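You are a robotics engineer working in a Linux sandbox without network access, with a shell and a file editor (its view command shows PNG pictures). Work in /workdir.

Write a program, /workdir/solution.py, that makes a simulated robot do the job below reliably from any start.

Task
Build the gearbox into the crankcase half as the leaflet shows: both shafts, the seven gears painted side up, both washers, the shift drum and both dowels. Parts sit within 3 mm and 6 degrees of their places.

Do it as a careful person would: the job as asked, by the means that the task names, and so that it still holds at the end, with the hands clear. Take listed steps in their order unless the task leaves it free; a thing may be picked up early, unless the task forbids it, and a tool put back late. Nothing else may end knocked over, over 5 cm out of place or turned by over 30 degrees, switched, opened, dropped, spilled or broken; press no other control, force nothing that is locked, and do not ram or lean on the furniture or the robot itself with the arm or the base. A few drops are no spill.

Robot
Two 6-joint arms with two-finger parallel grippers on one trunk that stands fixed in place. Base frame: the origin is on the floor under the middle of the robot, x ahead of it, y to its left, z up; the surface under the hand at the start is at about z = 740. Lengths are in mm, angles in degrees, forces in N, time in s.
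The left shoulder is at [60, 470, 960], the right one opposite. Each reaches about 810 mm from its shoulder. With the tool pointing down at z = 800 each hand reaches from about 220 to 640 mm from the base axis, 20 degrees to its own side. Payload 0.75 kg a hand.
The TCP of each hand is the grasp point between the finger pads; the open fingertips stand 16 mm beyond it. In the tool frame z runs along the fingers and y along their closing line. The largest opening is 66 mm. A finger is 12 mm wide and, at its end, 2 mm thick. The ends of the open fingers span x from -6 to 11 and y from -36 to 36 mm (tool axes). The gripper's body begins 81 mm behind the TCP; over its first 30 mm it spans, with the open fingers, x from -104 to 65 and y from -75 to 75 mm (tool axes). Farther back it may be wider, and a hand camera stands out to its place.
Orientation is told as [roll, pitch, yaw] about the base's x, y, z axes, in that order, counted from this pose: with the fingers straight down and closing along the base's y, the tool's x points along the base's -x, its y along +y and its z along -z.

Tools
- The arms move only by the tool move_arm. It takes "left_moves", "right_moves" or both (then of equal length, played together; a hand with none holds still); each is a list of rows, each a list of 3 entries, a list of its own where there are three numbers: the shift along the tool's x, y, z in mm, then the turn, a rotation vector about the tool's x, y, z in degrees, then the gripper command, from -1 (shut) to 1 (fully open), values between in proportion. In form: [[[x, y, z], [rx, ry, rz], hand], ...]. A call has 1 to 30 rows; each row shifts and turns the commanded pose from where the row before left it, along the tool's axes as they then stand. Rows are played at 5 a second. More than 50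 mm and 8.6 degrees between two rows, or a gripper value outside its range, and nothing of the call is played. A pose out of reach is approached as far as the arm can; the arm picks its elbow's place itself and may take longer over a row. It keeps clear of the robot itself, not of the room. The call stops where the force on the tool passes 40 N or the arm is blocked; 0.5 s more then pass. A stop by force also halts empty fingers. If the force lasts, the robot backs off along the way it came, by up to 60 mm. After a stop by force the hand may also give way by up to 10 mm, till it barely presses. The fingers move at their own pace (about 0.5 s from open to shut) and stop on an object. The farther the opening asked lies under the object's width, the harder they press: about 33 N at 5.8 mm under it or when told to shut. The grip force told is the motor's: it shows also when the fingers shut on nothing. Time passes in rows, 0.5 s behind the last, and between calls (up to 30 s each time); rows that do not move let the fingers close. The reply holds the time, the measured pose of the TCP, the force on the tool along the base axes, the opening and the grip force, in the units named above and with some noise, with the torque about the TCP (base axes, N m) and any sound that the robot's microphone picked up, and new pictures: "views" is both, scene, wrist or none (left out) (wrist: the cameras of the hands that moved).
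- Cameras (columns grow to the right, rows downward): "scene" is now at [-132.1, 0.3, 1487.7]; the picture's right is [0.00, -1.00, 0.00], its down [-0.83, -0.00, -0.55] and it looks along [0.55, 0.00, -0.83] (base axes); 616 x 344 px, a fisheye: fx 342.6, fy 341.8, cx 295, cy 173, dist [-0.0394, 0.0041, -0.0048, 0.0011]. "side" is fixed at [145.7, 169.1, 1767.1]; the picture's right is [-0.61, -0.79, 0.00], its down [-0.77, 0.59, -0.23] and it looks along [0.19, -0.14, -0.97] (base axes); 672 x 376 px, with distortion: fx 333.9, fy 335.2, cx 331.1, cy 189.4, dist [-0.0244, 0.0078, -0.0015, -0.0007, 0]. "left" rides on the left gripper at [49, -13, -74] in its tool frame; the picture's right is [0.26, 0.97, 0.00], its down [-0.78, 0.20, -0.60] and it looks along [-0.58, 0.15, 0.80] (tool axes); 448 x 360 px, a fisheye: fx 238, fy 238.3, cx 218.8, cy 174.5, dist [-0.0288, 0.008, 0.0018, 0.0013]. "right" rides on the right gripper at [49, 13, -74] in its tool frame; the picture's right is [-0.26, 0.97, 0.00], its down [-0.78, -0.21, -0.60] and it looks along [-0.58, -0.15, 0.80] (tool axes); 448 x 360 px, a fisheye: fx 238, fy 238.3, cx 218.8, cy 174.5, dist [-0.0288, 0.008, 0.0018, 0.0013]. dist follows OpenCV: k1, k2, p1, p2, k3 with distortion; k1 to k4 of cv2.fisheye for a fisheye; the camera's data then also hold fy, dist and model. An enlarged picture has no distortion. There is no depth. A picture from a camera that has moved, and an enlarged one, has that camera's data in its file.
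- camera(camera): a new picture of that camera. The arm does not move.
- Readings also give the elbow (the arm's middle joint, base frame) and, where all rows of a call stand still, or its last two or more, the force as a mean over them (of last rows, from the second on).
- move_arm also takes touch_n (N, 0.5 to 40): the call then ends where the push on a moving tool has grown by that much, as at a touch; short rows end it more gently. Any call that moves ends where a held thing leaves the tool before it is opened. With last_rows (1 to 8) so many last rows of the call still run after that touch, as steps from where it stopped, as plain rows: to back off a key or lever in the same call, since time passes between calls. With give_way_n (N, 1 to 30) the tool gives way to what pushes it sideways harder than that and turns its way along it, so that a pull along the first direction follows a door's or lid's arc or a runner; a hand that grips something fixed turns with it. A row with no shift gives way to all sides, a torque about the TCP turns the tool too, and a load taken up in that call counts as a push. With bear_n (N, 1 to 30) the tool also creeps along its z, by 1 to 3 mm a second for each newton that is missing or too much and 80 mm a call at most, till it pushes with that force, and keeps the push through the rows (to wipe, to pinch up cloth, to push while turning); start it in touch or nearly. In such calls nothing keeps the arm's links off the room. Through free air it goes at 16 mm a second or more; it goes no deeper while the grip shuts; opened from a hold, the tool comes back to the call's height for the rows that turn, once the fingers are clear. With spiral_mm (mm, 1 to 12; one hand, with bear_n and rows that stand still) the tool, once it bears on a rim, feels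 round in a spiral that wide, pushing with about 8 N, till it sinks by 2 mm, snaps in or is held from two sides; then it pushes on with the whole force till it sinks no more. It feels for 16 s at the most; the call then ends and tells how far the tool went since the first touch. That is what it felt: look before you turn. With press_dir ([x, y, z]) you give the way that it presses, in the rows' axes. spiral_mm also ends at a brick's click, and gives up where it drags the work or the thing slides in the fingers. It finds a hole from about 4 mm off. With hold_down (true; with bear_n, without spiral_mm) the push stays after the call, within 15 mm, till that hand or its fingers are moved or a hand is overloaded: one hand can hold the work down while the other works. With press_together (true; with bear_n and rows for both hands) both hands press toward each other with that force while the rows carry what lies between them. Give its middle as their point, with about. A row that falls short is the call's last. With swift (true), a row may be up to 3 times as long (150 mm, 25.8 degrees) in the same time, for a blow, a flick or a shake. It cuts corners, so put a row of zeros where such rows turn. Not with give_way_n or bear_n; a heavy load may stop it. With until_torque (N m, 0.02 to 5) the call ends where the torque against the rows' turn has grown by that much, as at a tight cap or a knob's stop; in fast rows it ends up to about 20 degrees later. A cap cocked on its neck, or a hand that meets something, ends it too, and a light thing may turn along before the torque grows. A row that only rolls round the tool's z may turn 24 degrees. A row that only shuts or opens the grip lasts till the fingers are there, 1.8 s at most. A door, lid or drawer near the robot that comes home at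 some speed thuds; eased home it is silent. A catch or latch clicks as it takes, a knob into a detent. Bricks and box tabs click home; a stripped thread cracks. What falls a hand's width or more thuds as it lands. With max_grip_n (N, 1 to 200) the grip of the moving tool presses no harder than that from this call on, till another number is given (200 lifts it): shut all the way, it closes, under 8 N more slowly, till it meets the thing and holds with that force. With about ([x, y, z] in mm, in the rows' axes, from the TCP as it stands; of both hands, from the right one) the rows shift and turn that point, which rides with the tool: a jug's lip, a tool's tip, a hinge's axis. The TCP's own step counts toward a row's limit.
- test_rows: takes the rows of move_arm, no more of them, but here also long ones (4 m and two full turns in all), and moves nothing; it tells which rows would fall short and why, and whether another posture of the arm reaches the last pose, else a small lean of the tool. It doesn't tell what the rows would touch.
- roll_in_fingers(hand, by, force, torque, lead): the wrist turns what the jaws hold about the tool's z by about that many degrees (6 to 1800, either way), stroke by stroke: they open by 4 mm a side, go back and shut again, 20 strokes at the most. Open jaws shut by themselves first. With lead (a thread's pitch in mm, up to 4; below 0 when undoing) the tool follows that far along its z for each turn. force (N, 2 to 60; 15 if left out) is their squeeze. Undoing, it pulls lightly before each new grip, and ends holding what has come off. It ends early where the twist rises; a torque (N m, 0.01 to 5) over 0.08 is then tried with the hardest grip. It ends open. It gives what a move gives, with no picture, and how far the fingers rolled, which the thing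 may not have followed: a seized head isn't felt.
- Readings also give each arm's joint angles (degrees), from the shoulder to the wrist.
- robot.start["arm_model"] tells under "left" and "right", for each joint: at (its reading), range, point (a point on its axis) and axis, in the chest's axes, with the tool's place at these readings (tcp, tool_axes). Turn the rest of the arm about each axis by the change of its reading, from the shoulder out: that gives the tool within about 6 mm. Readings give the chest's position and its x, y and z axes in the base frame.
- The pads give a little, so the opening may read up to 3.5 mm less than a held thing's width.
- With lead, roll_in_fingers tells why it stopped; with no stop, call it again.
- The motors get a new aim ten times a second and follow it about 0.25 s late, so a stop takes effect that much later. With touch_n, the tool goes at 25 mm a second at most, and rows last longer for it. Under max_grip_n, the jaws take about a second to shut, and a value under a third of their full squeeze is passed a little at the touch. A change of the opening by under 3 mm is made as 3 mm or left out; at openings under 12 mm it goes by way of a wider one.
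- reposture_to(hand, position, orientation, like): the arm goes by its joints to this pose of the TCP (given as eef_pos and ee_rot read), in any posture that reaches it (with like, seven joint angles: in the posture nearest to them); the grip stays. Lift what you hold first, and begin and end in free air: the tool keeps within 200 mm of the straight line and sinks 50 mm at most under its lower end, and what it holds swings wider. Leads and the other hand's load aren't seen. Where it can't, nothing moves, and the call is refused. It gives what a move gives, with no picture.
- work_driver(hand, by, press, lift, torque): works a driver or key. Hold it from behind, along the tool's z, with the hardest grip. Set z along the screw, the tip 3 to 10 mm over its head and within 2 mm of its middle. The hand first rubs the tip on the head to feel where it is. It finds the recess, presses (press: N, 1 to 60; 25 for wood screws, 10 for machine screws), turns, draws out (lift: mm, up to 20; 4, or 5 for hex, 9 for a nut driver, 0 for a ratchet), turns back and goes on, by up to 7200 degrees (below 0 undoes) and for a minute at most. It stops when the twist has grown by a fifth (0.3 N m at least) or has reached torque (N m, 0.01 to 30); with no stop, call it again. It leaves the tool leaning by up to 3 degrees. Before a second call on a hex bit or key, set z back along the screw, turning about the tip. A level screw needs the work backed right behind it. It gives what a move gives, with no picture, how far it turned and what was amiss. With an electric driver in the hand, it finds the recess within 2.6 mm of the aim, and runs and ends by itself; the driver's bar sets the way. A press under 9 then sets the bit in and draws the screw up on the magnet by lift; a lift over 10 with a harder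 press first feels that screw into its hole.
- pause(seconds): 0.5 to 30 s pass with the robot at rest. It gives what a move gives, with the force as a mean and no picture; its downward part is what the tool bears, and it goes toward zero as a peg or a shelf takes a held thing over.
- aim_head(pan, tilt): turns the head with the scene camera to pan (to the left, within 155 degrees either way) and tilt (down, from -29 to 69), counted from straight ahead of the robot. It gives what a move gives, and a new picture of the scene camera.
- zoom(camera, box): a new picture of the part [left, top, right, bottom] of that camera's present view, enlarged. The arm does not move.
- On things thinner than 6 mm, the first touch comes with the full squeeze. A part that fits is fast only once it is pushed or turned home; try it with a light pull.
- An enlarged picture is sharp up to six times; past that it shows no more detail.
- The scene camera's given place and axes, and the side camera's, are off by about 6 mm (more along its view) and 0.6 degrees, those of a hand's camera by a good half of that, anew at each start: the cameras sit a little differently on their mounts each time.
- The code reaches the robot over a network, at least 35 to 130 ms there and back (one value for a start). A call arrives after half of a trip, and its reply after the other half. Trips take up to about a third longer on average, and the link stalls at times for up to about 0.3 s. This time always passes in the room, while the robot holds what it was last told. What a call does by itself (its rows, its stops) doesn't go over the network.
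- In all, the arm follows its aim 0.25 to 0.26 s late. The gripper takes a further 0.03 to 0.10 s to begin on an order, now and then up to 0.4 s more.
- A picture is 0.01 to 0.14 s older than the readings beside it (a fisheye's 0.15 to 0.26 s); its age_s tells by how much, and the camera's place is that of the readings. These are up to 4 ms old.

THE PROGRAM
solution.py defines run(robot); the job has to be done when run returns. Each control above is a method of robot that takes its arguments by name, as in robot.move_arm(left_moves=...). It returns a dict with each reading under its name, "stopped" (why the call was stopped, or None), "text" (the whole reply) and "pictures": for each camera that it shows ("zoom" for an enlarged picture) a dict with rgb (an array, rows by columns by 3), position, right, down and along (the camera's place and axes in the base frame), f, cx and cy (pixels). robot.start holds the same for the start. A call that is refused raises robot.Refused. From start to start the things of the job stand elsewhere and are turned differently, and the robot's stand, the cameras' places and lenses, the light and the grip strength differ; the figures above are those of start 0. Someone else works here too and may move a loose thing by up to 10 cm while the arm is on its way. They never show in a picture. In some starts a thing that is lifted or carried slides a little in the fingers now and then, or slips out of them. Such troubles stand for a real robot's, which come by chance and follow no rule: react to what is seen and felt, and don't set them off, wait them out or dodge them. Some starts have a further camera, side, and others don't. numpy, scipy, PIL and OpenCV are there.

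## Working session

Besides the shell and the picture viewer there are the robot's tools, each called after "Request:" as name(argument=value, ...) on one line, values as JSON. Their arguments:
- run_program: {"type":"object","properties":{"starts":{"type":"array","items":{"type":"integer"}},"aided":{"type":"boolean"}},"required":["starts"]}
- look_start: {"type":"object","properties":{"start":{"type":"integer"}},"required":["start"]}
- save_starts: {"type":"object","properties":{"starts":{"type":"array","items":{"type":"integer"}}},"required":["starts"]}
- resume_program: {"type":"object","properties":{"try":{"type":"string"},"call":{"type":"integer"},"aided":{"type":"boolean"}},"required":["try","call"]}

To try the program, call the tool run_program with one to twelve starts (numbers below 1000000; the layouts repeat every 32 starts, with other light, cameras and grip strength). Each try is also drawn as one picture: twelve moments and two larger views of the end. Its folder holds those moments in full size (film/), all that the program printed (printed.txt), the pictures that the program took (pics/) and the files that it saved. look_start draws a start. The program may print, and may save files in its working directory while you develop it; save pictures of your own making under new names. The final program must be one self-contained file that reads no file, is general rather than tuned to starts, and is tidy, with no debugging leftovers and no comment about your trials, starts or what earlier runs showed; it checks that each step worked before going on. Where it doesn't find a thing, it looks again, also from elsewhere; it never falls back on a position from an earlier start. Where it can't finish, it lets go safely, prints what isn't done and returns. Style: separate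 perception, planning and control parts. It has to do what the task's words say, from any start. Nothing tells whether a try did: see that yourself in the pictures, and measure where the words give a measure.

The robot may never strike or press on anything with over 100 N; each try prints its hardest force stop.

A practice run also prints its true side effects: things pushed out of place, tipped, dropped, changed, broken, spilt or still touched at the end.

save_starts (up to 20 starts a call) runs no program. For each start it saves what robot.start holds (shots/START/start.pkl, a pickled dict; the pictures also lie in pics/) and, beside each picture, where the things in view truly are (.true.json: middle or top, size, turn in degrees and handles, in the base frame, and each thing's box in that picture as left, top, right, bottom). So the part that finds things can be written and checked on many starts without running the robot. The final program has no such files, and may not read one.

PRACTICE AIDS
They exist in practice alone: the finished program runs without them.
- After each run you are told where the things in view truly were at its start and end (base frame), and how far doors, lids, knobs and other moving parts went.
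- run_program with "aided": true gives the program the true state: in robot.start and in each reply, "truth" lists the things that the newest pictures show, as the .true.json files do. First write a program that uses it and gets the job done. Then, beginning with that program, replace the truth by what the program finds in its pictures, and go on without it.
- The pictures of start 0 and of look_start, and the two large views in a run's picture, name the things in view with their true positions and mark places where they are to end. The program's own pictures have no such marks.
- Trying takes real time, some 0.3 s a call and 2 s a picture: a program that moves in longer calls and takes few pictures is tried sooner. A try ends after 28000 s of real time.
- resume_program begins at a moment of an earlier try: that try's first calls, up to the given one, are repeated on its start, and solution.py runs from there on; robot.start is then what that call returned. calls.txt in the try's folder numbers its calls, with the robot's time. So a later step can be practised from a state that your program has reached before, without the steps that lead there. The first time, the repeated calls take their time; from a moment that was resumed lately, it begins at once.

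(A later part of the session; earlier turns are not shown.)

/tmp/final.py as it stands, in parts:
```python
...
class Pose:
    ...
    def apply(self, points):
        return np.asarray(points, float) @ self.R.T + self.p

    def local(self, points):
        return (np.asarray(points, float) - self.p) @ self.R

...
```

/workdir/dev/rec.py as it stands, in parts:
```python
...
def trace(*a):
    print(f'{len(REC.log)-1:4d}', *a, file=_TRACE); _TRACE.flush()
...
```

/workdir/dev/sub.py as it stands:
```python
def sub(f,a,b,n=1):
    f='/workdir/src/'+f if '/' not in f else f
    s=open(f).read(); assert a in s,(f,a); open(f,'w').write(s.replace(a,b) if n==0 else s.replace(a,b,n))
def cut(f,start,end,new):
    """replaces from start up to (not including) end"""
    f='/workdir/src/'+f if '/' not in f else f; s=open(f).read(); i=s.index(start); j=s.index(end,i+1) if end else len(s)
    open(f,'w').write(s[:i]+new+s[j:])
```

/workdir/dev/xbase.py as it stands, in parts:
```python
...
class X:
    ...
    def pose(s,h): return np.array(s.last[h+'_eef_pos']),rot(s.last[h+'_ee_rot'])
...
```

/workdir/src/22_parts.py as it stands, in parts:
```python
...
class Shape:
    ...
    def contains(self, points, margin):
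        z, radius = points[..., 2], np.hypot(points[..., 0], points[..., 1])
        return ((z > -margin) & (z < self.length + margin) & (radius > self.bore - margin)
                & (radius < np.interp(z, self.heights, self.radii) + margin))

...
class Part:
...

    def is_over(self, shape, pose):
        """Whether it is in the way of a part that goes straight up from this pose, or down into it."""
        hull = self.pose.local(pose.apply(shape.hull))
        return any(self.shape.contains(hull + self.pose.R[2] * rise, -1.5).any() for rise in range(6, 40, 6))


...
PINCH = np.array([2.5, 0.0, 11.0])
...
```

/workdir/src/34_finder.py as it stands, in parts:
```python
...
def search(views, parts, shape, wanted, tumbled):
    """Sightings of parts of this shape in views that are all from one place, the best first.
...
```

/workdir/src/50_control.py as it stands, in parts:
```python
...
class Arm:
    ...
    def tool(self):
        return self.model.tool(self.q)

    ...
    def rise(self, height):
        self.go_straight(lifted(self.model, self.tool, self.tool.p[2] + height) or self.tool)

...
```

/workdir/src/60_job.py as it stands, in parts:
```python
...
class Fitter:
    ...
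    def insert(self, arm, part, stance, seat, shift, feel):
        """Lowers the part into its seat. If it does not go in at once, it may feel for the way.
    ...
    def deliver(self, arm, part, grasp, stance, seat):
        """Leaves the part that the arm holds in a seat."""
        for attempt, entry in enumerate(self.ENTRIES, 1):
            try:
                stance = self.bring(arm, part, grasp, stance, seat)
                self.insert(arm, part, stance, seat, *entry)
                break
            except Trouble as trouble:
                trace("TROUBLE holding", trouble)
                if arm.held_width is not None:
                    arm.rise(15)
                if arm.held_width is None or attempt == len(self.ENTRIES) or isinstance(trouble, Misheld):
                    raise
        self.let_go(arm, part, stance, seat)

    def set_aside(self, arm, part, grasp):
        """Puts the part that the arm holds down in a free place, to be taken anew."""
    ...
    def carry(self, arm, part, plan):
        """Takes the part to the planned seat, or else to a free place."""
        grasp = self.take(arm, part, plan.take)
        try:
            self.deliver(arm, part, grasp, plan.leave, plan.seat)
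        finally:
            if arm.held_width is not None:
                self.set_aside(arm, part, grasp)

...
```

View /workdir/view/fits.png

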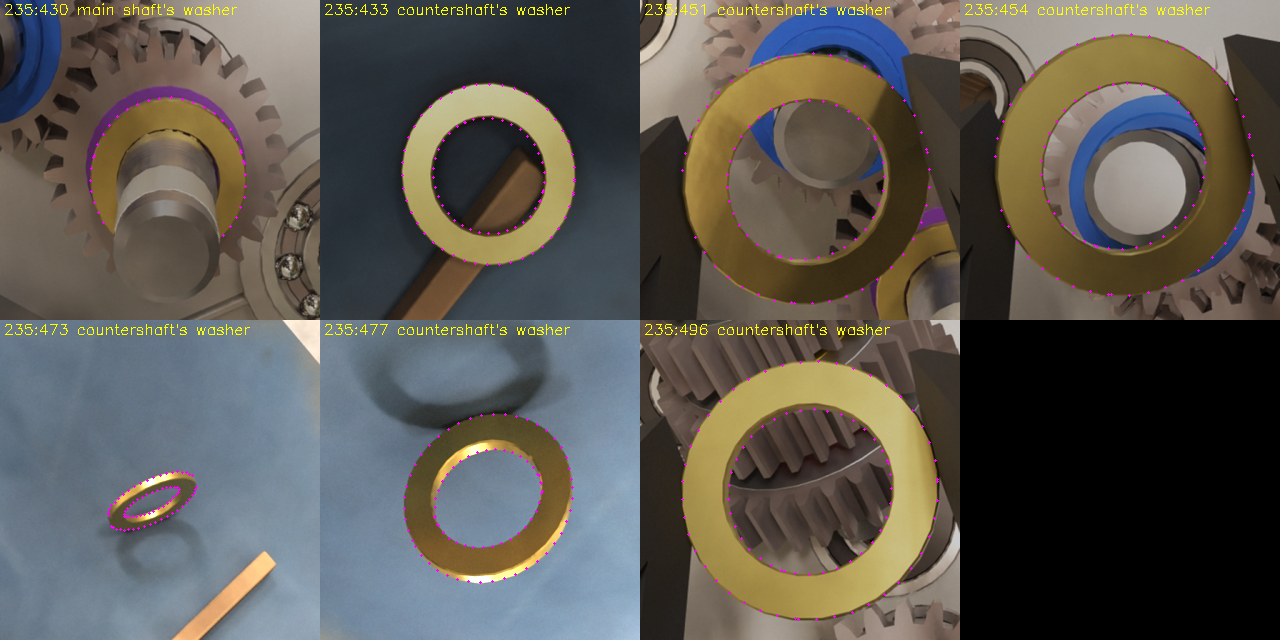

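```bash
cd /workdir && python3 - <<'E'
import re,glob,numpy as np
rows=[]
for f in sorted(glob.glob('runs/0[23]*_start*/trace.txt')):
    prev=None
    for l in open(f):
        m=re.search(r"^ *(\d+) held .*washer (\d+) (\d+) shift \[(.*?)\] turn \[(.*?)\] w ([\d.]+)",l)
        if m and prev: rows.append((f[5:-10],int(m[1]),int(m[2]),int(m[3]),np.array(m[4].split(),float),np.array(m[5].split(),float),float(m[6]))); prev=None
        if ' gripped ' in l: prev=1
w=np.array([r[-1] for r in rows]); print(len(w),dict(zip(*np.unique(w,return_counts=True))))
for r in rows:
    if r[-1]<26.2 or abs(r[5]).max()>6 or r[2]/r[3]<0.72: print(r)
E
grep -h "shifted in the fingers" runs/0[123]*_start*/trace.txt | wc -l;  grep -l "shifted in the fingers" runs/0[123]*_start*/trace.txt
```

```text
176 {np.float64(25.5): np.int64(1), np.float64(25.6): np.int64(1), np.float64(25.8): np.int64(2), np.float64(25.9): np.int64(11), np.float64(26.0): np.int64(48), np.float64(26.1): np.int64(31), np.float64(26.2): np.int64(42), np.float64(26.3): np.int64(14), np.float64(26.4): np.int64(14), np.float64(26.5): np.int64(10), np.float64(26.6): np.int64(2)}
('020_start37', 394, 52, 85, array([-0.53,  0.07, -0.91]), array([-0.13, -1.32,  0.02]), 26.4)
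('020_start37', 430, 54, 84, array([-0.36, -0.14, -0.6 ]), array([ 0.05, -0.47,  0.  ]), 26.2)
('020_start37', 467, 33, 85, array([-2.42, -0.13, -1.01]), array([-0.02, -1.24, -0.  ]), 26.4)
('020_start44', 405, 43, 85, array([-0.94, -0.06, -0.29]), array([-0.34, -0.17,  0.  ]), 26.0)
('020_start44', 438, 46, 84, array([-1.69, -0.21, -0.44]), array([ 0.31, -4.74,  0.  ]), 26.1)
('020_start44', 469, 27, 85, array([ 1.38,  0.06, -1.2 ]), array([ 0.37, -0.3 , -0.  ]), 26.1)
('020_start53', 523, 44, 85, array([ 1.03, -0.17, -1.49]), array([ 0.22, -1.37, -0.02]), 26.2)
('020_start53', 573, 26, 83, array([ 0.51,  0.6 , -4.03]), array([ 0.2 , -1.52, -0.05]), 25.9)
('020_start61', 465, 48, 84, array([-0.15, -0.12,  0.74]), array([-0.14, -1.1 ,  0.  ]), 25.9)
('020_start63', 391, 58, 86, array([ 3.06, -0.03, -1.26]), array([ 0.18, -0.23, -0.04]), 26.4)
('020_start63', 420, 49, 86, array([ 1.21,  0.02, -1.57]), array([ 0.04,  1.93, -0.  ]), 26.0)
('020_start63', 448, 25, 84, array([-2.14,  0.3 ,  0.32]), array([ 0.01, -1.1 , -0.  ]), 26.0)
('021_start1', 612, 44, 83, array([ 0.52, -0.24,  0.33]), array([ 0.35, -0.97,  0.05]), 26.2)
('021_start1', 670, 42, 85, array([ 0.64, -0.06, -1.33]), array([-0.48, -0.3 ,  0.18]), 26.1)
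('021_start13', 1281, 45, 84, array([-1.3 , -0.27,  0.28]), array([-0.38, -0.64,  0.  ]), 26.4)
('021_start13', 1353, 29, 85, array([ 0.83,  0.12, -1.32]), array([ 0.29,  0.01, -0.04]), 26.0)
('021_start13', 1428, 36, 83, array([-0.79,  0.29,  1.31]), array([-0.49, -1.6 ,  0.18]), 26.0)
('021_start3', 852, 32, 86, array([-1.09,  0.04, -0.31]), array([-0.07, -1.94,  0.01]), 26.1)
('021_start3', 942, 34, 84, array([ 0.32,  0.02, -0.83]), array([ 0.09, -0.92,  0.  ]), 26.0)
('021_start8', 584, 44, 87, array([-1.59, -0.03, -0.9 ]), array([-0.06,  0.49, -0.  ]), 26.2)
('022_start14', 873, 45, 86, array([-1.61,  0.02, -0.41]), array([ 0.17, -1.25,  0.  ]), 26.6)
('022_start14', 937, 46, 85, array([-1.46, -0.33,  1.72]), array([-0.02, -3.4 , -0.  ]), 26.3)
('022_start25', 1892, 43, 86, array([-0.75,  0.04, -0.25]), array([-0.04, -0.  , -0.  ]), 26.3)
('022_start25', 1927, 46, 88, array([ 1.62,  0.17, -0.68]), array([-0.2 , -1.03, -0.05]), 26.2)
('022_start4', 2979, 36, 84, array([ 1.1 ,  0.07, -0.11]), array([0.28, 0.16, 0.  ]), 26.0)
('023_start68', 526, 47, 86, array([-0.1 , -0.13, -0.42]), array([-0.19,  0.64,  0.  ]), 26.4)
('023_start68', 560, 49, 85, array([-0.79, -0.08,  0.42]), array([ 0.19, -0.83,  0.  ]), 25.9)
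('023_start70', 402, 37, 84, array([-1.38, -0.27, -0.1 ]), array([-0.12, -0.82,  0.  ]), 26.5)
('023_start70', 499, 28, 86, array([ 0.34, -0.17, -1.25]), array([-0.01, -0.67, -0.  ]), 26.1)
('023_start74', 509, 45, 83, array([-0.21, -0.15,  0.57]), array([-0.25,  0.08, -0.  ]), 26.0)
('023_start74', 542, 45, 88, array([-0.26, -0.12,  1.28]), array([ 0.26, -1.75, -0.03]), 26.0)
('023_start76', 387, 48, 84, array([-0.9 , -0.03, -0.3 ]), array([ 0.01, -1.2 ,  0.  ]), 25.9)
('023_start76', 447, 28, 84, array([ 2.21, -0.17, -1.23]), array([ 0.02, -0.1 ,  0.  ]), 26.1)
('023_start82', 414, 42, 85, array([ 1.81,  0.01, -1.21]), array([-0.07,  0.93,  0.  ]), 26.2)
('023_start93', 409, 40, 85, array([ 1.8 , -0.04, -0.41]), array([-0.07, -1.08, -0.  ]), 26.1)
('023_start93', 439, 48, 87, array([-0.67, -0.1 , -0.33]), array([-0.17, -0.54,  0.06]), 26.1)
('024_start102', 393, 50, 87, array([ 1.  , -0.07, -0.59]), array([-0.09,  1.53,  0.  ]), 26.2)
('024_start102', 502, 33, 86, array([ 0.3 ,  0.09, -0.73]), array([ 0.28, -0.41, -0.03]), 25.8)
('024_start108', 398, 47, 85, array([ 0.76, -0.02, -0.49]), array([-0.08, -0.16,  0.  ]), 26.2)
('024_start114', 467, 45, 86, array([ 1.84, -0.07, -0.39]), array([-0.13,  1.3 , -0.  ]), 26.3)
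('024_start114', 526, 44, 85, array([ 1.1 , -0.13, -0.87]), array([-0.29,  0.7 , -0.  ]), 26.0)
('024_start75', 437, 47, 85, array([-0.61, -0.14,  0.4 ]), array([-0.03, -3.2 ,  0.  ]), 26.2)
('024_start75', 471, 37, 83, array([-0.55,  0.27, -2.43]), array([ 0.19, -2.75,  0.05]), 25.9)
('024_start87', 424, 49, 84, array([-0.85, -0.15,  1.21]), array([-0.02, -1.52, -0.  ]), 26.1)
('024_start87', 498, 49, 86, array([-0.16, -0.08,  0.35]), array([ 0.06, -0.62,  0.  ]), 26.2)
('024_start90', 541, 47, 85, array([-1.45, -0.05,  0.14]), array([-0.17, -1.68, -0.  ]), 26.5)
('024_start90', 580, 44, 84, array([ 0.46, -0.08,  0.23]), array([-0.42, -1.52,  0.05]), 26.1)
('025_start140', 475, 35, 85, array([-0.54, -0.06,  0.84]), array([-0.09, -2.55,  0.  ]), 26.1)
('025_start140', 514, 42, 84, array([-0.36, -0.09, -0.93]), array([ 0.11, -2.56, -0.01]), 26.4)
('025_start64', 388, 40, 81, array([ 2.06,  0.21, -0.85]), array([0.34, 0.43, 0.  ]), 25.9)
('025_start64', 422, 46, 86, array([ 4.67,  0.2 , -6.75]), array([-0.75, -0.27,  0.  ]), 25.9)
('025_start66', 394, 37, 85, array([ 2.02, -0.15,  0.22]), array([-0.27,  0.11,  0.1 ]), 26.1)
('025_start66', 425, 46, 83, array([ 1.82, -0.05, -0.7 ]), array([ 0.04, -0.41,  0.  ]), 26.1)
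('025_start67', 439, 40, 87, array([ 0.16, -0.09,  0.82]), array([-0.13, -2.42,  0.02]), 26.3)
('025_start67', 499, 35, 83, array([0.71, 0.3 , 0.17]), array([-0.34, -1.14,  0.  ]), 26.0)
('025_start69', 481, 45, 86, array([ 0.68, -0.08, -0.6 ]), array([ 0.24, -0.84, -0.06]), 26.0)
('025_start69', 512, 48, 85, array([-1.72, -0.04,  0.32]), array([-0.03, -0.78,  0.  ]), 26.2)
('025_start71', 448, 31, 85, array([-3.33, -0.23, -1.  ]), array([ 0.01, -0.9 ,  0.  ]), 26.2)
('025_start71', 484, 51, 86, array([-1.55,  0.  , -1.33]), array([ 0.25, -6.13,  0.09]), 26.2)
('025_start72', 525, 46, 84, array([-0.6 , -0.24, -0.64]), array([-0.05,  0.05, -0.  ]), 26.4)
('025_start72', 563, 47, 84, array([-0.77, -0.05, -0.55]), array([-0.1 , -1.08,  0.  ]), 26.0)
('025_start73', 620, 37, 86, array([ 0.93, -0.02, -1.59]), array([-0.08, -2.09,  0.02]), 26.2)
('025_start73', 662, 45, 85, array([ 1.38,  0.03, -1.32]), array([ 0.08, -2.76, -0.01]), 26.2)
('025_start77', 405, 39, 85, array([-1.44, -0.12, -0.69]), array([ 0.21, -1.46, -0.05]), 26.2)
('025_start77', 438, 49, 83, array([ 1.25, -0.13,  0.76]), array([ 0.25, -1.12,  0.  ]), 26.0)
('025_start78', 456, 46, 81, array([-2.12, -0.16,  0.86]), array([ 0.17, -1.72,  0.  ]), 26.0)
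('025_start78', 489, 50, 82, array([-1.46,  0.06,  0.1 ]), array([ 0.1 , -0.26, -0.  ]), 26.4)
('025_start79', 437, 50, 85, array([ 0.03, -0.06,  0.31]), array([ 0.59, -0.47,  0.01]), 26.3)
('025_start79', 472, 69, 89, array([ 1.28, -0.1 , -0.54]), array([ 0.06, -3.46,  0.02]), 26.1)
('026_start80', 477, 46, 85, array([ 1.16, -0.18,  2.14]), array([-0.07, -1.13, -0.  ]), 26.2)
('026_start80', 508, 55, 87, array([ 0.35,  0.02, -0.38]), array([ 0.38, -0.47,  0.05]), 26.2)
('026_start81', 465, 36, 84, array([ 0.19, -0.17, -0.6 ]), array([-0.09,  0.01,  0.01]), 26.0)
('026_start81', 505, 46, 83, array([-1.37, -0.11, -0.13]), array([-0.23, -0.59, -0.  ]), 26.0)
('026_start83', 384, 50, 86, array([-0.38, -0.12,  0.32]), array([ 0.22, -0.15, -0.05]), 26.2)
('026_start83', 419, 42, 86, array([ 3.03,  0.05, -0.47]), array([-1.04, -1.32,  0.14]), 26.0)
('026_start84', 395, 22, 85, array([-1.5 ,  0.39,  0.18]), array([-0.08, -2.67, -0.  ]), 26.3)
('026_start84', 431, 20, 85, array([-0.52,  0.37, -1.1 ]), array([-0.  , -2.95,  0.  ]), 26.3)
('026_start84', 467, 22, 84, array([-0.59,  0.45, -1.34]), array([ 0.03, -8.37,  0.  ]), 26.3)
('026_start85', 431, 42, 85, array([-0.08, -0.07,  0.03]), array([ 0.23, -1.6 , -0.03]), 26.1)
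('026_start85', 466, 35, 81, array([-0.55,  0.38, -2.03]), array([-0.46,  1.73, -0.06]), 26.1)
('026_start88', 382, 40, 83, array([-0.24, -0.28, -0.08]), array([0.03, 0.54, 0.  ]), 26.1)
('026_start88', 413, 47, 83, array([-2.42, -0.11, -0.13]), array([0.05, 0.08, 0.  ]), 26.1)
('026_start89', 486, 46, 86, array([ 3.88, -0.05, -0.32]), array([ 0.06, -0.64, -0.01]), 26.4)
('026_start89', 520, 45, 85, array([-0.46, -0.18, -0.48]), array([-0.19, -0.2 ,  0.  ]), 26.4)
('026_start91', 407, 40, 86, array([0.16, 0.22, 0.12]), array([ 0.06, -1.95,  0.  ]), 26.5)
('026_start92', 376, 51, 87, array([-3.36, -0.06,  0.41]), array([-0.14, -2.1 , -0.  ]), 26.2)
('026_start92', 406, 48, 85, array([-0.87,  0.  , -0.55]), array([-0.41,  0.64, -0.01]), 26.1)
('026_start94', 417, 32, 85, array([-0.3 , -0.1 , -0.16]), array([-0.19, -0.21,  0.  ]), 26.3)
('026_start94', 449, 43, 82, array([ 0.73, -0.1 ,  0.49]), array([ 0.16, -2.11,  0.  ]), 25.9)
('026_start97', 488, 45, 86, array([ 0.24, -0.14,  0.33]), array([-0.08, -0.89, -0.  ]), 26.1)
('026_start97', 517, 49, 87, array([-0.08, -0.14,  0.27]), array([ 0.  , -0.59,  0.  ]), 26.1)
('028_start91', 105, 68, 79, array([-0.22,  0.65, -0.71]), array([ 0.38,  0.17, -0.  ]), 26.1)
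('029_start212', 450, 74, 83, array([-0.83,  0.03, -0.52]), array([-0.04, -0.4 ,  0.  ]), 25.9)
('029_start214', 551, 74, 84, array([ 0.62,  0.09, -0.88]), array([ 0.01, -0.66,  0.  ]), 26.0)
('029_start214', 583, 71, 84, array([-0.5, -0. , -1.1]), array([ 0.86, -1.89,  0.  ]), 26.0)
('029_start219', 408, 74, 85, array([ 0.02, -0.09, -0.44]), array([-0.01, -0.  ,  0.  ]), 26.0)
('029_start226', 474, 71, 84, array([-0.31,  0.04, -1.41]), array([-0.08, -0.06, -0.  ]), 26.0)
('029_start227', 383, 71, 85, array([ 0.05, -0.06,  0.05]), array([-1.  ,  0.11,  0.11]), 26.1)
('029_start227', 442, 72, 84, array([-0.49, -0.09, -0.64]), array([ 0.05, -0.19,  0.  ]), 26.1)
('029_start228', 487, 73, 82, array([-0.66,  0.01, -0.36]), array([-0.02, -0.02, -0.  ]), 26.0)
('029_start230', 531, 66, 86, array([ 2.23, -0.05,  0.8 ]), array([-0.08, -2.33, -0.01]), 26.1)
('029_start231', 395, 70, 85, array([-2.26, -0.05, -1.2 ]), array([ 0.27, -0.  ,  0.  ]), 25.9)
('029_start231', 431, 71, 80, array([-0.61,  0.15, -0.71]), array([ 0.02, -1.59,  0.01]), 25.9)
('032_start101', 385, 80, 85, array([ 0.62, -0.01, -0.58]), array([ 0.8 , -0.27, -0.2 ]), 26.0)
('032_start101', 416, 75, 84, array([-1.93, -0.08, -0.11]), array([ 0.04, -0.27,  0.  ]), 26.0)
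('032_start101', 531, 67, 84, array([ 2.34,  0.01, -0.11]), array([-0.19, -0.92, -0.02]), 26.0)
('032_start101', 617, 68, 83, array([-0.33,  0.01,  0.35]), array([-0. ,  0.1,  0. ]), 26.0)
('032_start101', 692, 64, 84, array([ 0.38,  0.02, -0.17]), array([-0.47, 21.36,  0.06]), 26.0)
('032_start101', 774, 71, 80, array([-0.68,  0.04,  0.41]), array([-0.21, 11.78,  0.03]), 26.0)
('032_start101', 847, 74, 81, array([-0.94,  0.14, -0.46]), array([ 0.17,  0.12, -0.02]), 25.5)
('032_start103', 447, 62, 87, array([-0.4 , -0.13, -0.86]), array([ 0.01, -1.9 ,  0.  ]), 26.2)
('032_start103', 752, 72, 87, array([-2.05, -0.04, -0.41]), array([ 1.000e-02, -1.384e+01, -0.000e+00]), 26.5)
('032_start105', 424, 72, 87, array([ 0.88,  0.03, -0.65]), array([ 0.1 , -0.26,  0.  ]), 26.0)
('032_start105', 542, 71, 84, array([-0.28, -0.05, -0.53]), array([ 0.03,  0.09, -0.  ]), 26.0)
('032_start105', 601, 71, 82, array([-1.49, -0.06, -0.34]), array([-0.07,  0.26,  0.01]), 26.0)
('032_start105', 667, 69, 85, array([ 0.38, -0.08, -0.42]), array([-0.37, -0.03,  0.05]), 26.0)
('032_start106', 528, 73, 83, array([-0.02,  0.12,  0.07]), array([-0.1 ,  0.22,  0.01]), 26.0)
('032_start106', 629, 68, 81, array([-0.26,  0.02,  0.25]), array([ 0.  ,  0.05, -0.  ]), 26.0)
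('032_start219', 407, 25, 82, array([-0.72, -0.34,  0.19]), array([-0.62,  1.09,  0.22]), 25.8)
('032_start219', 444, 54, 83, array([ 0.63, -0.02, -0.41]), array([ 0.21, -3.42,  0.08]), 26.0)
('032_start228', 597, 72, 84, array([-0.32,  0.01, -0.32]), array([0.16, 0.02, 0.  ]), 26.0)
('032_start228', 683, 68, 83, array([ 0.55, -0.05, -1.97]), array([-0.25,  1.18, -0.03]), 26.0)
('032_start228', 797, 75, 84, array([ 2.07, -0.01, -0.93]), array([-0.09, -0.06,  0.  ]), 26.0)
('032_start228', 891, 71, 84, array([1.49, 0.01, 0.04]), array([ 0.06, -1.15,  0.01]), 26.0)
('032_start228', 949, 72, 85, array([ 1.02,  0.07, -0.66]), array([-0.33,  0.34,  0.  ]), 26.0)
('032_start228', 1060, 70, 83, array([ 1.24,  0.08, -0.55]), array([-0.08,  0.07, -0.  ]), 26.0)
('035_start233', 396, 72, 83, array([-0.75,  0.05, -0.28]), array([-0.16,  0.18,  0.  ]), 26.0)
('035_start234', 460, 81, 86, array([-0.6 , -0.04,  0.02]), array([ 0.34, -1.12, -0.04]), 26.1)
('035_start234', 488, 75, 83, array([-0.05,  0.01, -0.45]), array([-0.19, -0.58, -0.  ]), 26.1)
('035_start235', 451, 63, 82, array([-1.03, -0.11, -4.22]), array([ -0.71, -26.14,  -0.17]), 25.6)
('035_start236', 410, 74, 85, array([-0.5 , -0.09, -1.24]), array([ 0.02, -0.05, -0.  ]), 26.0)
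('035_start236', 444, 72, 83, array([-0.68,  0.06, -0.41]), array([-0.14, -0.28, -0.  ]), 26.0)
('035_start237', 385, 57, 86, array([ 0.23, -0.13, -0.73]), array([ 0.51, -0.46,  0.13]), 26.0)
('035_start237', 419, 72, 84, array([-0.01, -0.16, -0.64]), array([ 0.25, -0.3 ,  0.  ]), 26.0)
('035_start239', 472, 66, 86, array([ 1.8 ,  0.03, -2.07]), array([0.17, 0.02, 0.06]), 26.1)
('035_start241', 488, 72, 84, array([-1.53,  0.04, -0.25]), array([-0.42, -0.09,  0.  ]), 26.0)
('035_start242', 501, 72, 83, array([ 1.07, -0.01, -0.21]), array([-0.25, -0.47,  0.  ]), 26.1)
('035_start242', 562, 75, 84, array([ 1.22,  0.13, -1.51]), array([-0.16, -0.49,  0.  ]), 26.1)
('035_start243', 389, 76, 83, array([-1.17,  0.04, -0.24]), array([-0.75,  1.  ,  0.09]), 26.1)
3
runs/035_start235/trace.txt
```

```bash
cd /workdir && python3 - <<'E'
import sys; sys.path.insert(0,'dev')
from sub import *
f='src/60_job.py'
sub(f,'''                if arm.held_width is not None:
                    arm.rise(15)
                if arm.held_width is None or attempt == len(self.ENTRIES) or isinstance(trouble, Misheld):
                    raise
''','''                if isinstance(trouble, (Lost, Misheld)):
                    raise
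                arm.rise(15)
                if attempt == len(self.ENTRIES):
                    raise
''')
sub(f,'''        """Takes the part to the planned seat, or else to a free place."""
''','''        """Takes the part to the planned seat, or else to a free place.

        Fingers that may have closed on a fitted part in its stead do not take it anywhere."""
''')
sub(f,'''            if arm.held_width is not None:
                self.set_aside(arm, part, grasp)
''','''            pinch = arm.tool.apply(PINCH)
            if arm.held_width is not None and not any(other.fitted and other.is_at(pinch) for other in self.parts):
                self.set_aside(arm, part, grasp)
''')
sub('src/22_parts.py','''    def is_over(self, shape, pose):''','''    def is_at(self, point):
        return self.shape.contains(self.pose.local(point), 6)

    def is_over(self, shape, pose):''')
E
sed -n '/    def deliver/,/    def install/p' src/60_job.py; grep -v "sighting\|move " runs/035_start235/trace.txt | awk '$1>=511' | head -30 | cut -c1-160
```

```text
    def deliver(self, arm, part, grasp, stance, seat):
        """Leaves the part that the arm holds in a seat."""
        for attempt, entry in enumerate(self.ENTRIES, 1):
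            try:
                stance = self.bring(arm, part, grasp, stance, seat)
                self.insert(arm, part, stance, seat, *entry)
                break
            except Trouble as trouble:
                trace("TROUBLE holding", trouble)
                if isinstance(trouble, (Lost, Misheld)):
                    raise
                arm.rise(15)
                if attempt == len(self.ENTRIES):
                    raise
        self.let_go(arm, part, stance, seat)

    def set_aside(self, arm, part, grasp):
        """Puts the part that the arm holds down in a free place, to be taken anew."""
        relief = self.place.relief(part)
        for tilt in (0, 90):
            seats = spare_seats(relief, part.shape, tilt)
            options = [(seat_stance(arm.model, relief, seat, grasp), seat) for seat in seats]
            stance, seat = min(options, key=lambda option: cost_of(option[0]), default=(None, None))
            if stance:
                self.deliver(arm, part, grasp, stance, seat)
                return

    def carry(self, arm, part, plan):
        """Takes the part to the planned seat, or else to a free place.

        Fingers that may have closed on a fitted part in its stead do not take it anywhere."""
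        grasp = self.take(arm, part, plan.take)
        try:
            self.deliver(arm, part, grasp, plan.leave, plan.seat)
        finally:
            pinch = arm.tool.apply(PINCH)
            if arm.held_width is not None and not any(other.fitted and other.is_at(pinch) for other in self.parts):
                self.set_aside(arm, part, grasp)

    def drag(self, arm, part, plan):
        """Draws the part along under the shut fingertips, and looks where it has got to."""
        aim, tip, start = plan.take.tool, plan.take.grasp.held.p, part.pose
        part.drags += 1
        arm.grip(0)
        self.place.travel(arm, arm.model.joints(aim.raised(HOVER)))
        self.place.look(arm)
        arm.settle(aim.raised(8), tip, 1.2, 4)
        if arm.slide(aim.raised(-6), tip, 2.5, 6.5, 0.9) > 10:
            raise Lost("the fingers met something on their way down")
        trace("on part", arm.miss(aim, tip), arm.force)
        arm.wipe(plan.shift + unit(plan.shift) * 5, 4)
        self.withdraw(arm)
        part.last_seen, part.pose, self.place.hunches = part.middle, None, []
        self.place.inspect(part, start.shifted(plan.shift))
        if part.pose is None:
            self.place.letdowns.append((part.shape, part.last_seen))
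            raise Trouble("it has not come along with the fingertips")

    def carry_out(self, part, plan):
        """If the plan goes wrong, the hand is taken away empty, and a part that is lost will be looked for."""
        arm = self.place.arms[plan.take.model.hand]
        try:
            self.place.use(arm)
            if isinstance(plan, Drag):
                self.drag(arm, part, plan)
            else:
                self.carry(arm, part, plan)
        except Trouble as trouble:
            if isinstance(trouble, (Lost, Halted)) or arm.held_width is not None:
                part.last_seen, part.pose = arm.tool.apply(PINCH), None
            self.withdraw(arm)
            raise

    def withdraw(self, arm):
        """Takes the hand up and away, empty."""
        if arm.opening == 0 and arm.width > 1:
            arm.grip(min(OPEN, arm.width + 8))
        points = arm.tool.apply(gripper_points(OPEN))
        clear = np.maximum(self.place.relief().height(points, 3) + 3, TRAVEL_Z)
        arm.rise(max(20, (clear - points[:, 2]).max()))
        arm.grip(OPEN)

    def install(self, part):
 511 seated countershaft's washer 9 44 0.0 [-0.03  0.56  0.62] [-0.  0.  1.]
 513 TROUBLE countershaft's washer it is not in its seat
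 515 look right 286 325 [ 1.03 -0.43 -0.08  0.15  0.23  0.05]
 516 inspected countershaft's washer [  0.  -38.8 866.1] 0.14 [  0.3  -38.44 847.4 ] [0. 0. 1.]
 516 comb [-33.   -60.   784.63] 486 225
 518 look right 310 368 [-0.09 -0.57  0.09  0.13 -0.01  0.06]
 521 look right 229 240 [ 1.27 -0.29  0.16 -0.03  0.22  0.13]
 522 inspected countershaft's washer [-66.18 -13.8  793.68] 0.29 [-64.21   0.03 793.67] [ 0.99 -0.02  0.17]
 522 comb [ 47.16  -4.   780.44] 164 125
 524 look right 268 283 [-0.95 -0.3   0.35  0.15 -0.19  0.03]
 525 comb [ 28.02 -39.39 779.67] 73 49
 528 look right 330 366 [-0.22 -0.68 -0.21  0.21 -0.06  0.04]
 529 comb [-11.95 -21.58 788.68] 47 38
 531 look right 319 350 [ 1.12 -0.63  0.22  0.12  0.25  0.06]
 534 look right 166 211 [ 0.27  0.07  0.21  0.01 -0.04  0.14]
 535 inspected countershaft's washer [-24.94 -16.25 807.79] 0.47 [-25.47 -12.46 792.37] [-0.86  0.08  0.5 ]
 542 comb [ 97.53 -61.81 755.03] 412 94
 546 look right 202 213 [ 0.92 -1.63 -0.84  0.52  0.27 -0.  ]
 547 comb [-195.14   40.54  752.  ] 273 56
 549 look right 147 158 [ 0.7  -0.5   0.89  0.02  0.14  0.07]
 550 comb [-206.78 -129.19  752.  ] 180 37
 552 look right 275 292 [ 0.36 -0.09  0.16 -0.01  0.1   0.01]
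 553 comb [-208.17 -332.41  752.  ] 131 29
 555 look right 0 0 [0. 0. 0. 0. 0. 0.]
 556 comb [-133.   -260.    752.74] 2586 225
 558 look right 145 154 [ 1.46  0.12 -0.94  0.21  0.14  0.05]
 559 comb [-133.    -30.    759.37] 2121 225
 561 look right 313 370 [ 0.2  -0.43  0.69  0.01  0.18  0.02]
 564 look right 294 356 [ 0.86 -0.41  0.67  0.05  0.2   0.09]
 565 inspected countershaft's washer [-30.32 -14.52 797.19] 0.38 [-27.49 -16.48 798.57] [0.1  0.08 0.99]
```

```bash
cd /workdir && cat src/00_head.py src/10_geometry.py src/20_models.py
```

```text
"""Builds the gearbox into the crankcase half, in the order of the leaflet.

The file has six parts: geometry, models, perception, planning, control and the job itself.
Lengths are in mm and angles in degrees. Unless a name says otherwise, places are given in the
bench frame: its origin lies under the main shaft's bearing, z is the height above the floor,
and the countershaft's bearing lies towards -y.
"""
import math
from dataclasses import dataclass, replace
from functools import lru_cache
from itertools import product

import cv2
import numpy as np
from scipy.ndimage import gaussian_filter1d
from scipy.spatial import ConvexHull
from scipy.spatial.transform import Rotation

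# ======================================================================================
# Geometry
# ======================================================================================

UP = np.array([0.0, 0.0, 1.0])
RAD = np.pi / 180
norm = np.linalg.norm


def unit(v):
    return v / (norm(v, axis=-1, keepdims=True) + 1e-12)


def turn(vector):
    """Rotation matrix of a rotation vector in degrees."""
    return cv2.Rodrigues(np.asarray(vector, float) * RAD)[0]


def turn_vector(R):
    return Rotation.from_matrix(R).as_rotvec(degrees=True)


def about_y(angle):
    c, s = math.cos(angle * RAD), math.sin(angle * RAD)
    return np.array([[c, 0, s], [0, 1, 0], [-s, 0, c]])


def about_z(angle):
    c, s = math.cos(angle * RAD), math.sin(angle * RAD)
    return np.array([[c, -s, 0], [s, c, 0], [0, 0, 1]])


def angle_between(a, b):
    return math.atan2(norm(np.cross(a, b)), np.dot(a, b)) / RAD


def swing(a, b):
    """The smallest rotation that takes the direction a to the direction b."""
    return turn(unit(np.cross(a, b) + [1e-10, 0, 0]) * angle_between(a, b))


def circle(count):
    """Unit vectors all round the z axis."""
    a = np.arange(count) * 2 * np.pi / count
    return np.column_stack([np.cos(a), np.sin(a), np.zeros(count)])


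def grid(*axes):
    return np.stack(np.meshgrid(*axes, indexing="ij"), -1).reshape(-1, len(axes)).astype(float)


class Pose:
    """A place and an orientation, or a row of them. Small changes are 6-vectors in mm and degrees."""

    def __init__(self, p=(0, 0, 0), R=np.eye(3)):
        self.p, self.R = np.array(p, float), R

    def __matmul__(self, other):
        return Pose(self.p + (self.R @ other.p[..., None])[..., 0], self.R @ other.R)

    def __getitem__(self, index):
        return Pose(self.p[index], self.R[index])

    @property
    def axis(self):
        return self.R[..., 2]

    def inverse(self):
        return Pose(-self.p @ self.R, self.R.T)

    def apply(self, points):
        return np.asarray(points, float) @ self.R.T + self.p

    def local(self, points):
        return (np.asarray(points, float) - self.p) @ self.R

    def along(self, distance):
        return self.p + self.axis * distance

    def shifted(self, shift):
        return Pose(self.p + shift, self.R)

    def raised(self, height):
        return Pose(self.p + np.multiply.outer(height, UP), self.R)

    def nudged(self, change):
        return Pose(self.p + change[:3], turn(change[3:]) @ self.R)

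    def change_to(self, other):
        return np.concatenate([other.p - self.p, turn_vector(other.R @ self.R.T)])

    def towards(self, other, share):
        return self.nudged(self.change_to(other) * share)


FINGERS_DOWN = np.diag([-1.0, 1.0, -1.0])
SIDES = {"left": 1, "right": -1}
SHOULDER = np.array([60.0, 470.0, 960.0])
UPPER_ARM = np.array([59.55, 0.0, 300.0])
FOREARM = 300.0
WRIST_TO_TCP = 199.7
JOINT_LOW = np.array([-124.0, -64.0, 18.0, -154.0, 10.0, -172.0])
JOINT_HIGH = np.array([154.0, 70.0, 164.0, 154.0, 124.0, 172.0])
JOINT_STIFFNESS = np.array([43, 220, 200, 10, 37, 10]) * 1000 * RAD**2  # N mm a square degree
SHOULDER_TORQUE = 17.0  # N m, the most that the shoulder can raise


def shoulder(hand):
    return SHOULDER * [1, SIDES[hand], 1]


def forward(hand, q):
    """The tool's pose at these joint angles, with each joint's axis and pivot (base frame)."""
    s = SIDES[hand]
    waist = about_z(-s * q[0])
    upper = waist @ about_y(q[1])
    fore = upper @ about_y(q[2])
    rolled = fore @ about_z(-s * q[3])
    bent = rolled @ about_y(q[4])
    root = shoulder(hand)
    elbow = root + upper @ UPPER_ARM
    wrist = elbow + fore[:, 2] * FOREARM
    tool = Pose(wrist + bent[:, 2] * WRIST_TO_TCP, bent @ about_z(-s * q[5]))
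    axes = [-s * UP, waist[:, 1], waist[:, 1], -s * fore[:, 2], rolled[:, 1], -s * bent[:, 2]]
    return tool, np.array(axes), np.array([root, root, elbow, elbow, wrist, wrist])


def inverse(hand, tool):
    """Joint angles (elbow up) for a tool pose in the base frame. If it is too far, they pass the limits."""
    s = SIDES[hand]
    x, y, z = (tool.along(-WRIST_TO_TCP) - shoulder(hand)).T
    reach, upper = np.hypot(x, y), norm(UPPER_ARM)
    bend = np.arccos(np.clip((reach**2 + z**2 - upper**2 - FOREARM**2) / (2 * upper * FOREARM), -1, 1))
    rise = np.arctan2(reach, z) - np.arctan2(FOREARM * np.sin(bend), upper + FOREARM * np.cos(bend))
    crank, azimuth = math.atan2(UPPER_ARM[0], UPPER_ARM[2]), np.arctan2(y, x)
    forearm = Rotation.from_euler("ZY", np.stack([azimuth, rise + bend], -1)).as_matrix()
    xs, ys, zs = (forearm.swapaxes(-1, -2) @ tool.R).T
    return np.degrees([-s * azimuth, rise - crank, bend + crank, -s * np.arctan2(zs[1], zs[0]),
                       np.arccos(np.clip(zs[2], -1, 1)), -s * np.arctan2(ys[2], -xs[2])]).T


def gravity_loads(hand, q):
    """The torques (N m) on the joints from the arm's own weight, and from each newton in the hand."""
    def levers(place):
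        return (np.cross(UP, place - pivots) * axes).sum(1) / 1000

    tool, axes, pivots = forward(hand, q)
    own = np.zeros(6)
    for place, weight, borne_by in [(pivots[2], 9.0, 2), (pivots[4], 9.0, 4), (tool.along(-90), 10.8, 6)]:
        own[:borne_by] += weight * levers(place)[:borne_by]
    return own, levers(tool.p)


def within_limits(q, margin=0.0):
    return ((q > JOINT_LOW + margin) & (q < JOINT_HIGH - margin)).all(-1)


def tool_turn(heading, tilt):
    """Fingers down, hand camera behind them as seen along the heading, then tilted forward.

    The closing line of the fingers stays level."""
    return about_z(heading) @ about_y(-tilt) @ FINGERS_DOWN


# ======================================================================================
# Models: the crankcase, the bench round it, the parts and the gripper
# ======================================================================================

BRIGHTER = np.ones(3) / math.sqrt(3)
ANY_CONTRAST = np.zeros(3)


class Edges:
    """Points on the edges of a thing. Towards `across` the colour changes by `contrast`.

    A contrast is a direction in red, green and blue, or a pair of them if either may show."""

    def __init__(self, points, tangents, across, contrast):
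        self.points, self.tangents, self.across = points, tangents, across
        self.contrast = np.broadcast_to(contrast, (len(points), 2, 3))

    def __len__(self):
        return len(self.points)

    def __getitem__(self, keep):
        return Edges(self.points[keep], self.tangents[keep], self.across[keep], self.contrast[keep])

    def placed(self, pose):
        return Edges(pose.apply(self.points), self.tangents @ pose.R.T, self.across @ pose.R.T,
                     self.contrast)

    @staticmethod
    def join(pieces):
        return Edges(*(np.vstack([getattr(piece, name) for piece in pieces])
                       for name in ("points", "tangents", "across", "contrast")))

    @staticmethod
    def ring(centre, radius, contrast, count):
        """A level circle whose outside differs from its inside by `contrast`."""
        out = circle(count)
        return Edges(np.array(centre) + out * radius, np.cross(UP, out), out, contrast)

    @staticmethod
    def line(start, end, across, contrast, count):
        share = (np.arange(count)[:, None] + 0.5) / count
        ones = np.ones((count, 1))
        return Edges(start + (end - start) * share, unit(end - start) * ones, across * ones, contrast)


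MAT_Z, BOARD_Z, BEARING_Z, RIM_Z, RACK_Z = 740.0, 759.0, 781.7, 802.2, 760.2
MAIN_BEARING, COUNTER_BEARING, DRUM_BEARING = (0.0, 0.0), (0.0, -38.8), (38.04, -78.05)
BIG_BEARING = (0.04, 64.13)
DOWEL_BOSSES = [(-61.16, 104.1), (-68.2, -111.11)]
LUGS = [(12.02, 132.38), (66.14, 88.16), (75.22, 16.02), (80.03, -54.04), (19.96, -118.19),
        (-73.24, 41.05), (-76.18, -39.0)]
RIM_WIDTH = 6.51
RIM = np.array([
    (14.9, 124.0), (19.4, 122.5), (31.6, 117.0), (42.9, 108.1), (53.9, 93.7), (59.8, 78.8),
    (62.2, 59.6), (67.6, 7.0), (71.3, -76.3), (71.1, -85.5), (66.7, -94.5), (63.1, -99.4),
    (56.0, -106.5), (47.0, -109.1), (38.5, -109.9), (-40.9, -109.7), (-48.3, -108.9),
    (-54.1, -105.7), (-59.3, -101.6), (-63.3, -96.1), (-67.3, -89.1), (-67.4, -81.5),
    (-65.5, 25.0), (-61.8, 61.9), (-59.4, 79.7), (-53.5, 93.6), (-43.4, 107.5), (-30.9, 117.4),
    (-17.5, 123.1), (-13.1, 124.2), (1.4, 125.9)])


def case_edges():
    """The edges of the crankcase by which a camera finds its own place."""
    pieces = []
    for centre, outer, inner in [(MAIN_BEARING, 15.43, 10.29), (COUNTER_BEARING, 15.43, 10.29),
                                 (DRUM_BEARING, 13.93, 8.71)]:
        pieces += [Edges.ring((*centre, BEARING_Z), outer, BRIGHTER, 24),
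                   Edges.ring((*centre, BEARING_Z), inner, -BRIGHTER, 16)]
    pieces.append(Edges.ring((*BIG_BEARING, 784.9), 12.67, BRIGHTER, 16))
    for centres, z, outer, inner in [(LUGS, 802.04, 6.34, 2.69), (DOWEL_BOSSES, 801.7, 10.04, 5.32)]:
        for centre in centres:
            ring = Edges.ring((*centre, z), outer, -BRIGHTER, 20)
            depth = [cv2.pointPolygonTest(RIM.astype(np.float32), tuple(p[:2]), True) for p in ring.points]
            pieces += [ring[np.array(depth) < -RIM_WIDTH - 1], Edges.ring((*centre, z), inner, BRIGHTER, 10)]
    eyes = np.array(LUGS + DOWEL_BOSSES)
    corners = np.column_stack([RIM, np.full(len(RIM), RIM_Z)])
    for start, end in zip(corners, np.roll(corners, -1, 0)):
        out, count = np.cross(UP, unit(end - start)), max(1, round(norm(end - start) / 6))
        for line in (Edges.line(start, end, out, BRIGHTER, count),
                     Edges.line(start + out * RIM_WIDTH, end + out * RIM_WIDTH, out, -BRIGHTER, count)):
            pieces.append(line[norm(line.points[:, None, :2] - eyes, axis=2).min(1) > 11])
    return Edges.join(pieces)


CASE_EDGES = case_edges()
CASE_MIDDLE = np.array([0.0, 5.0, 795.0])
```

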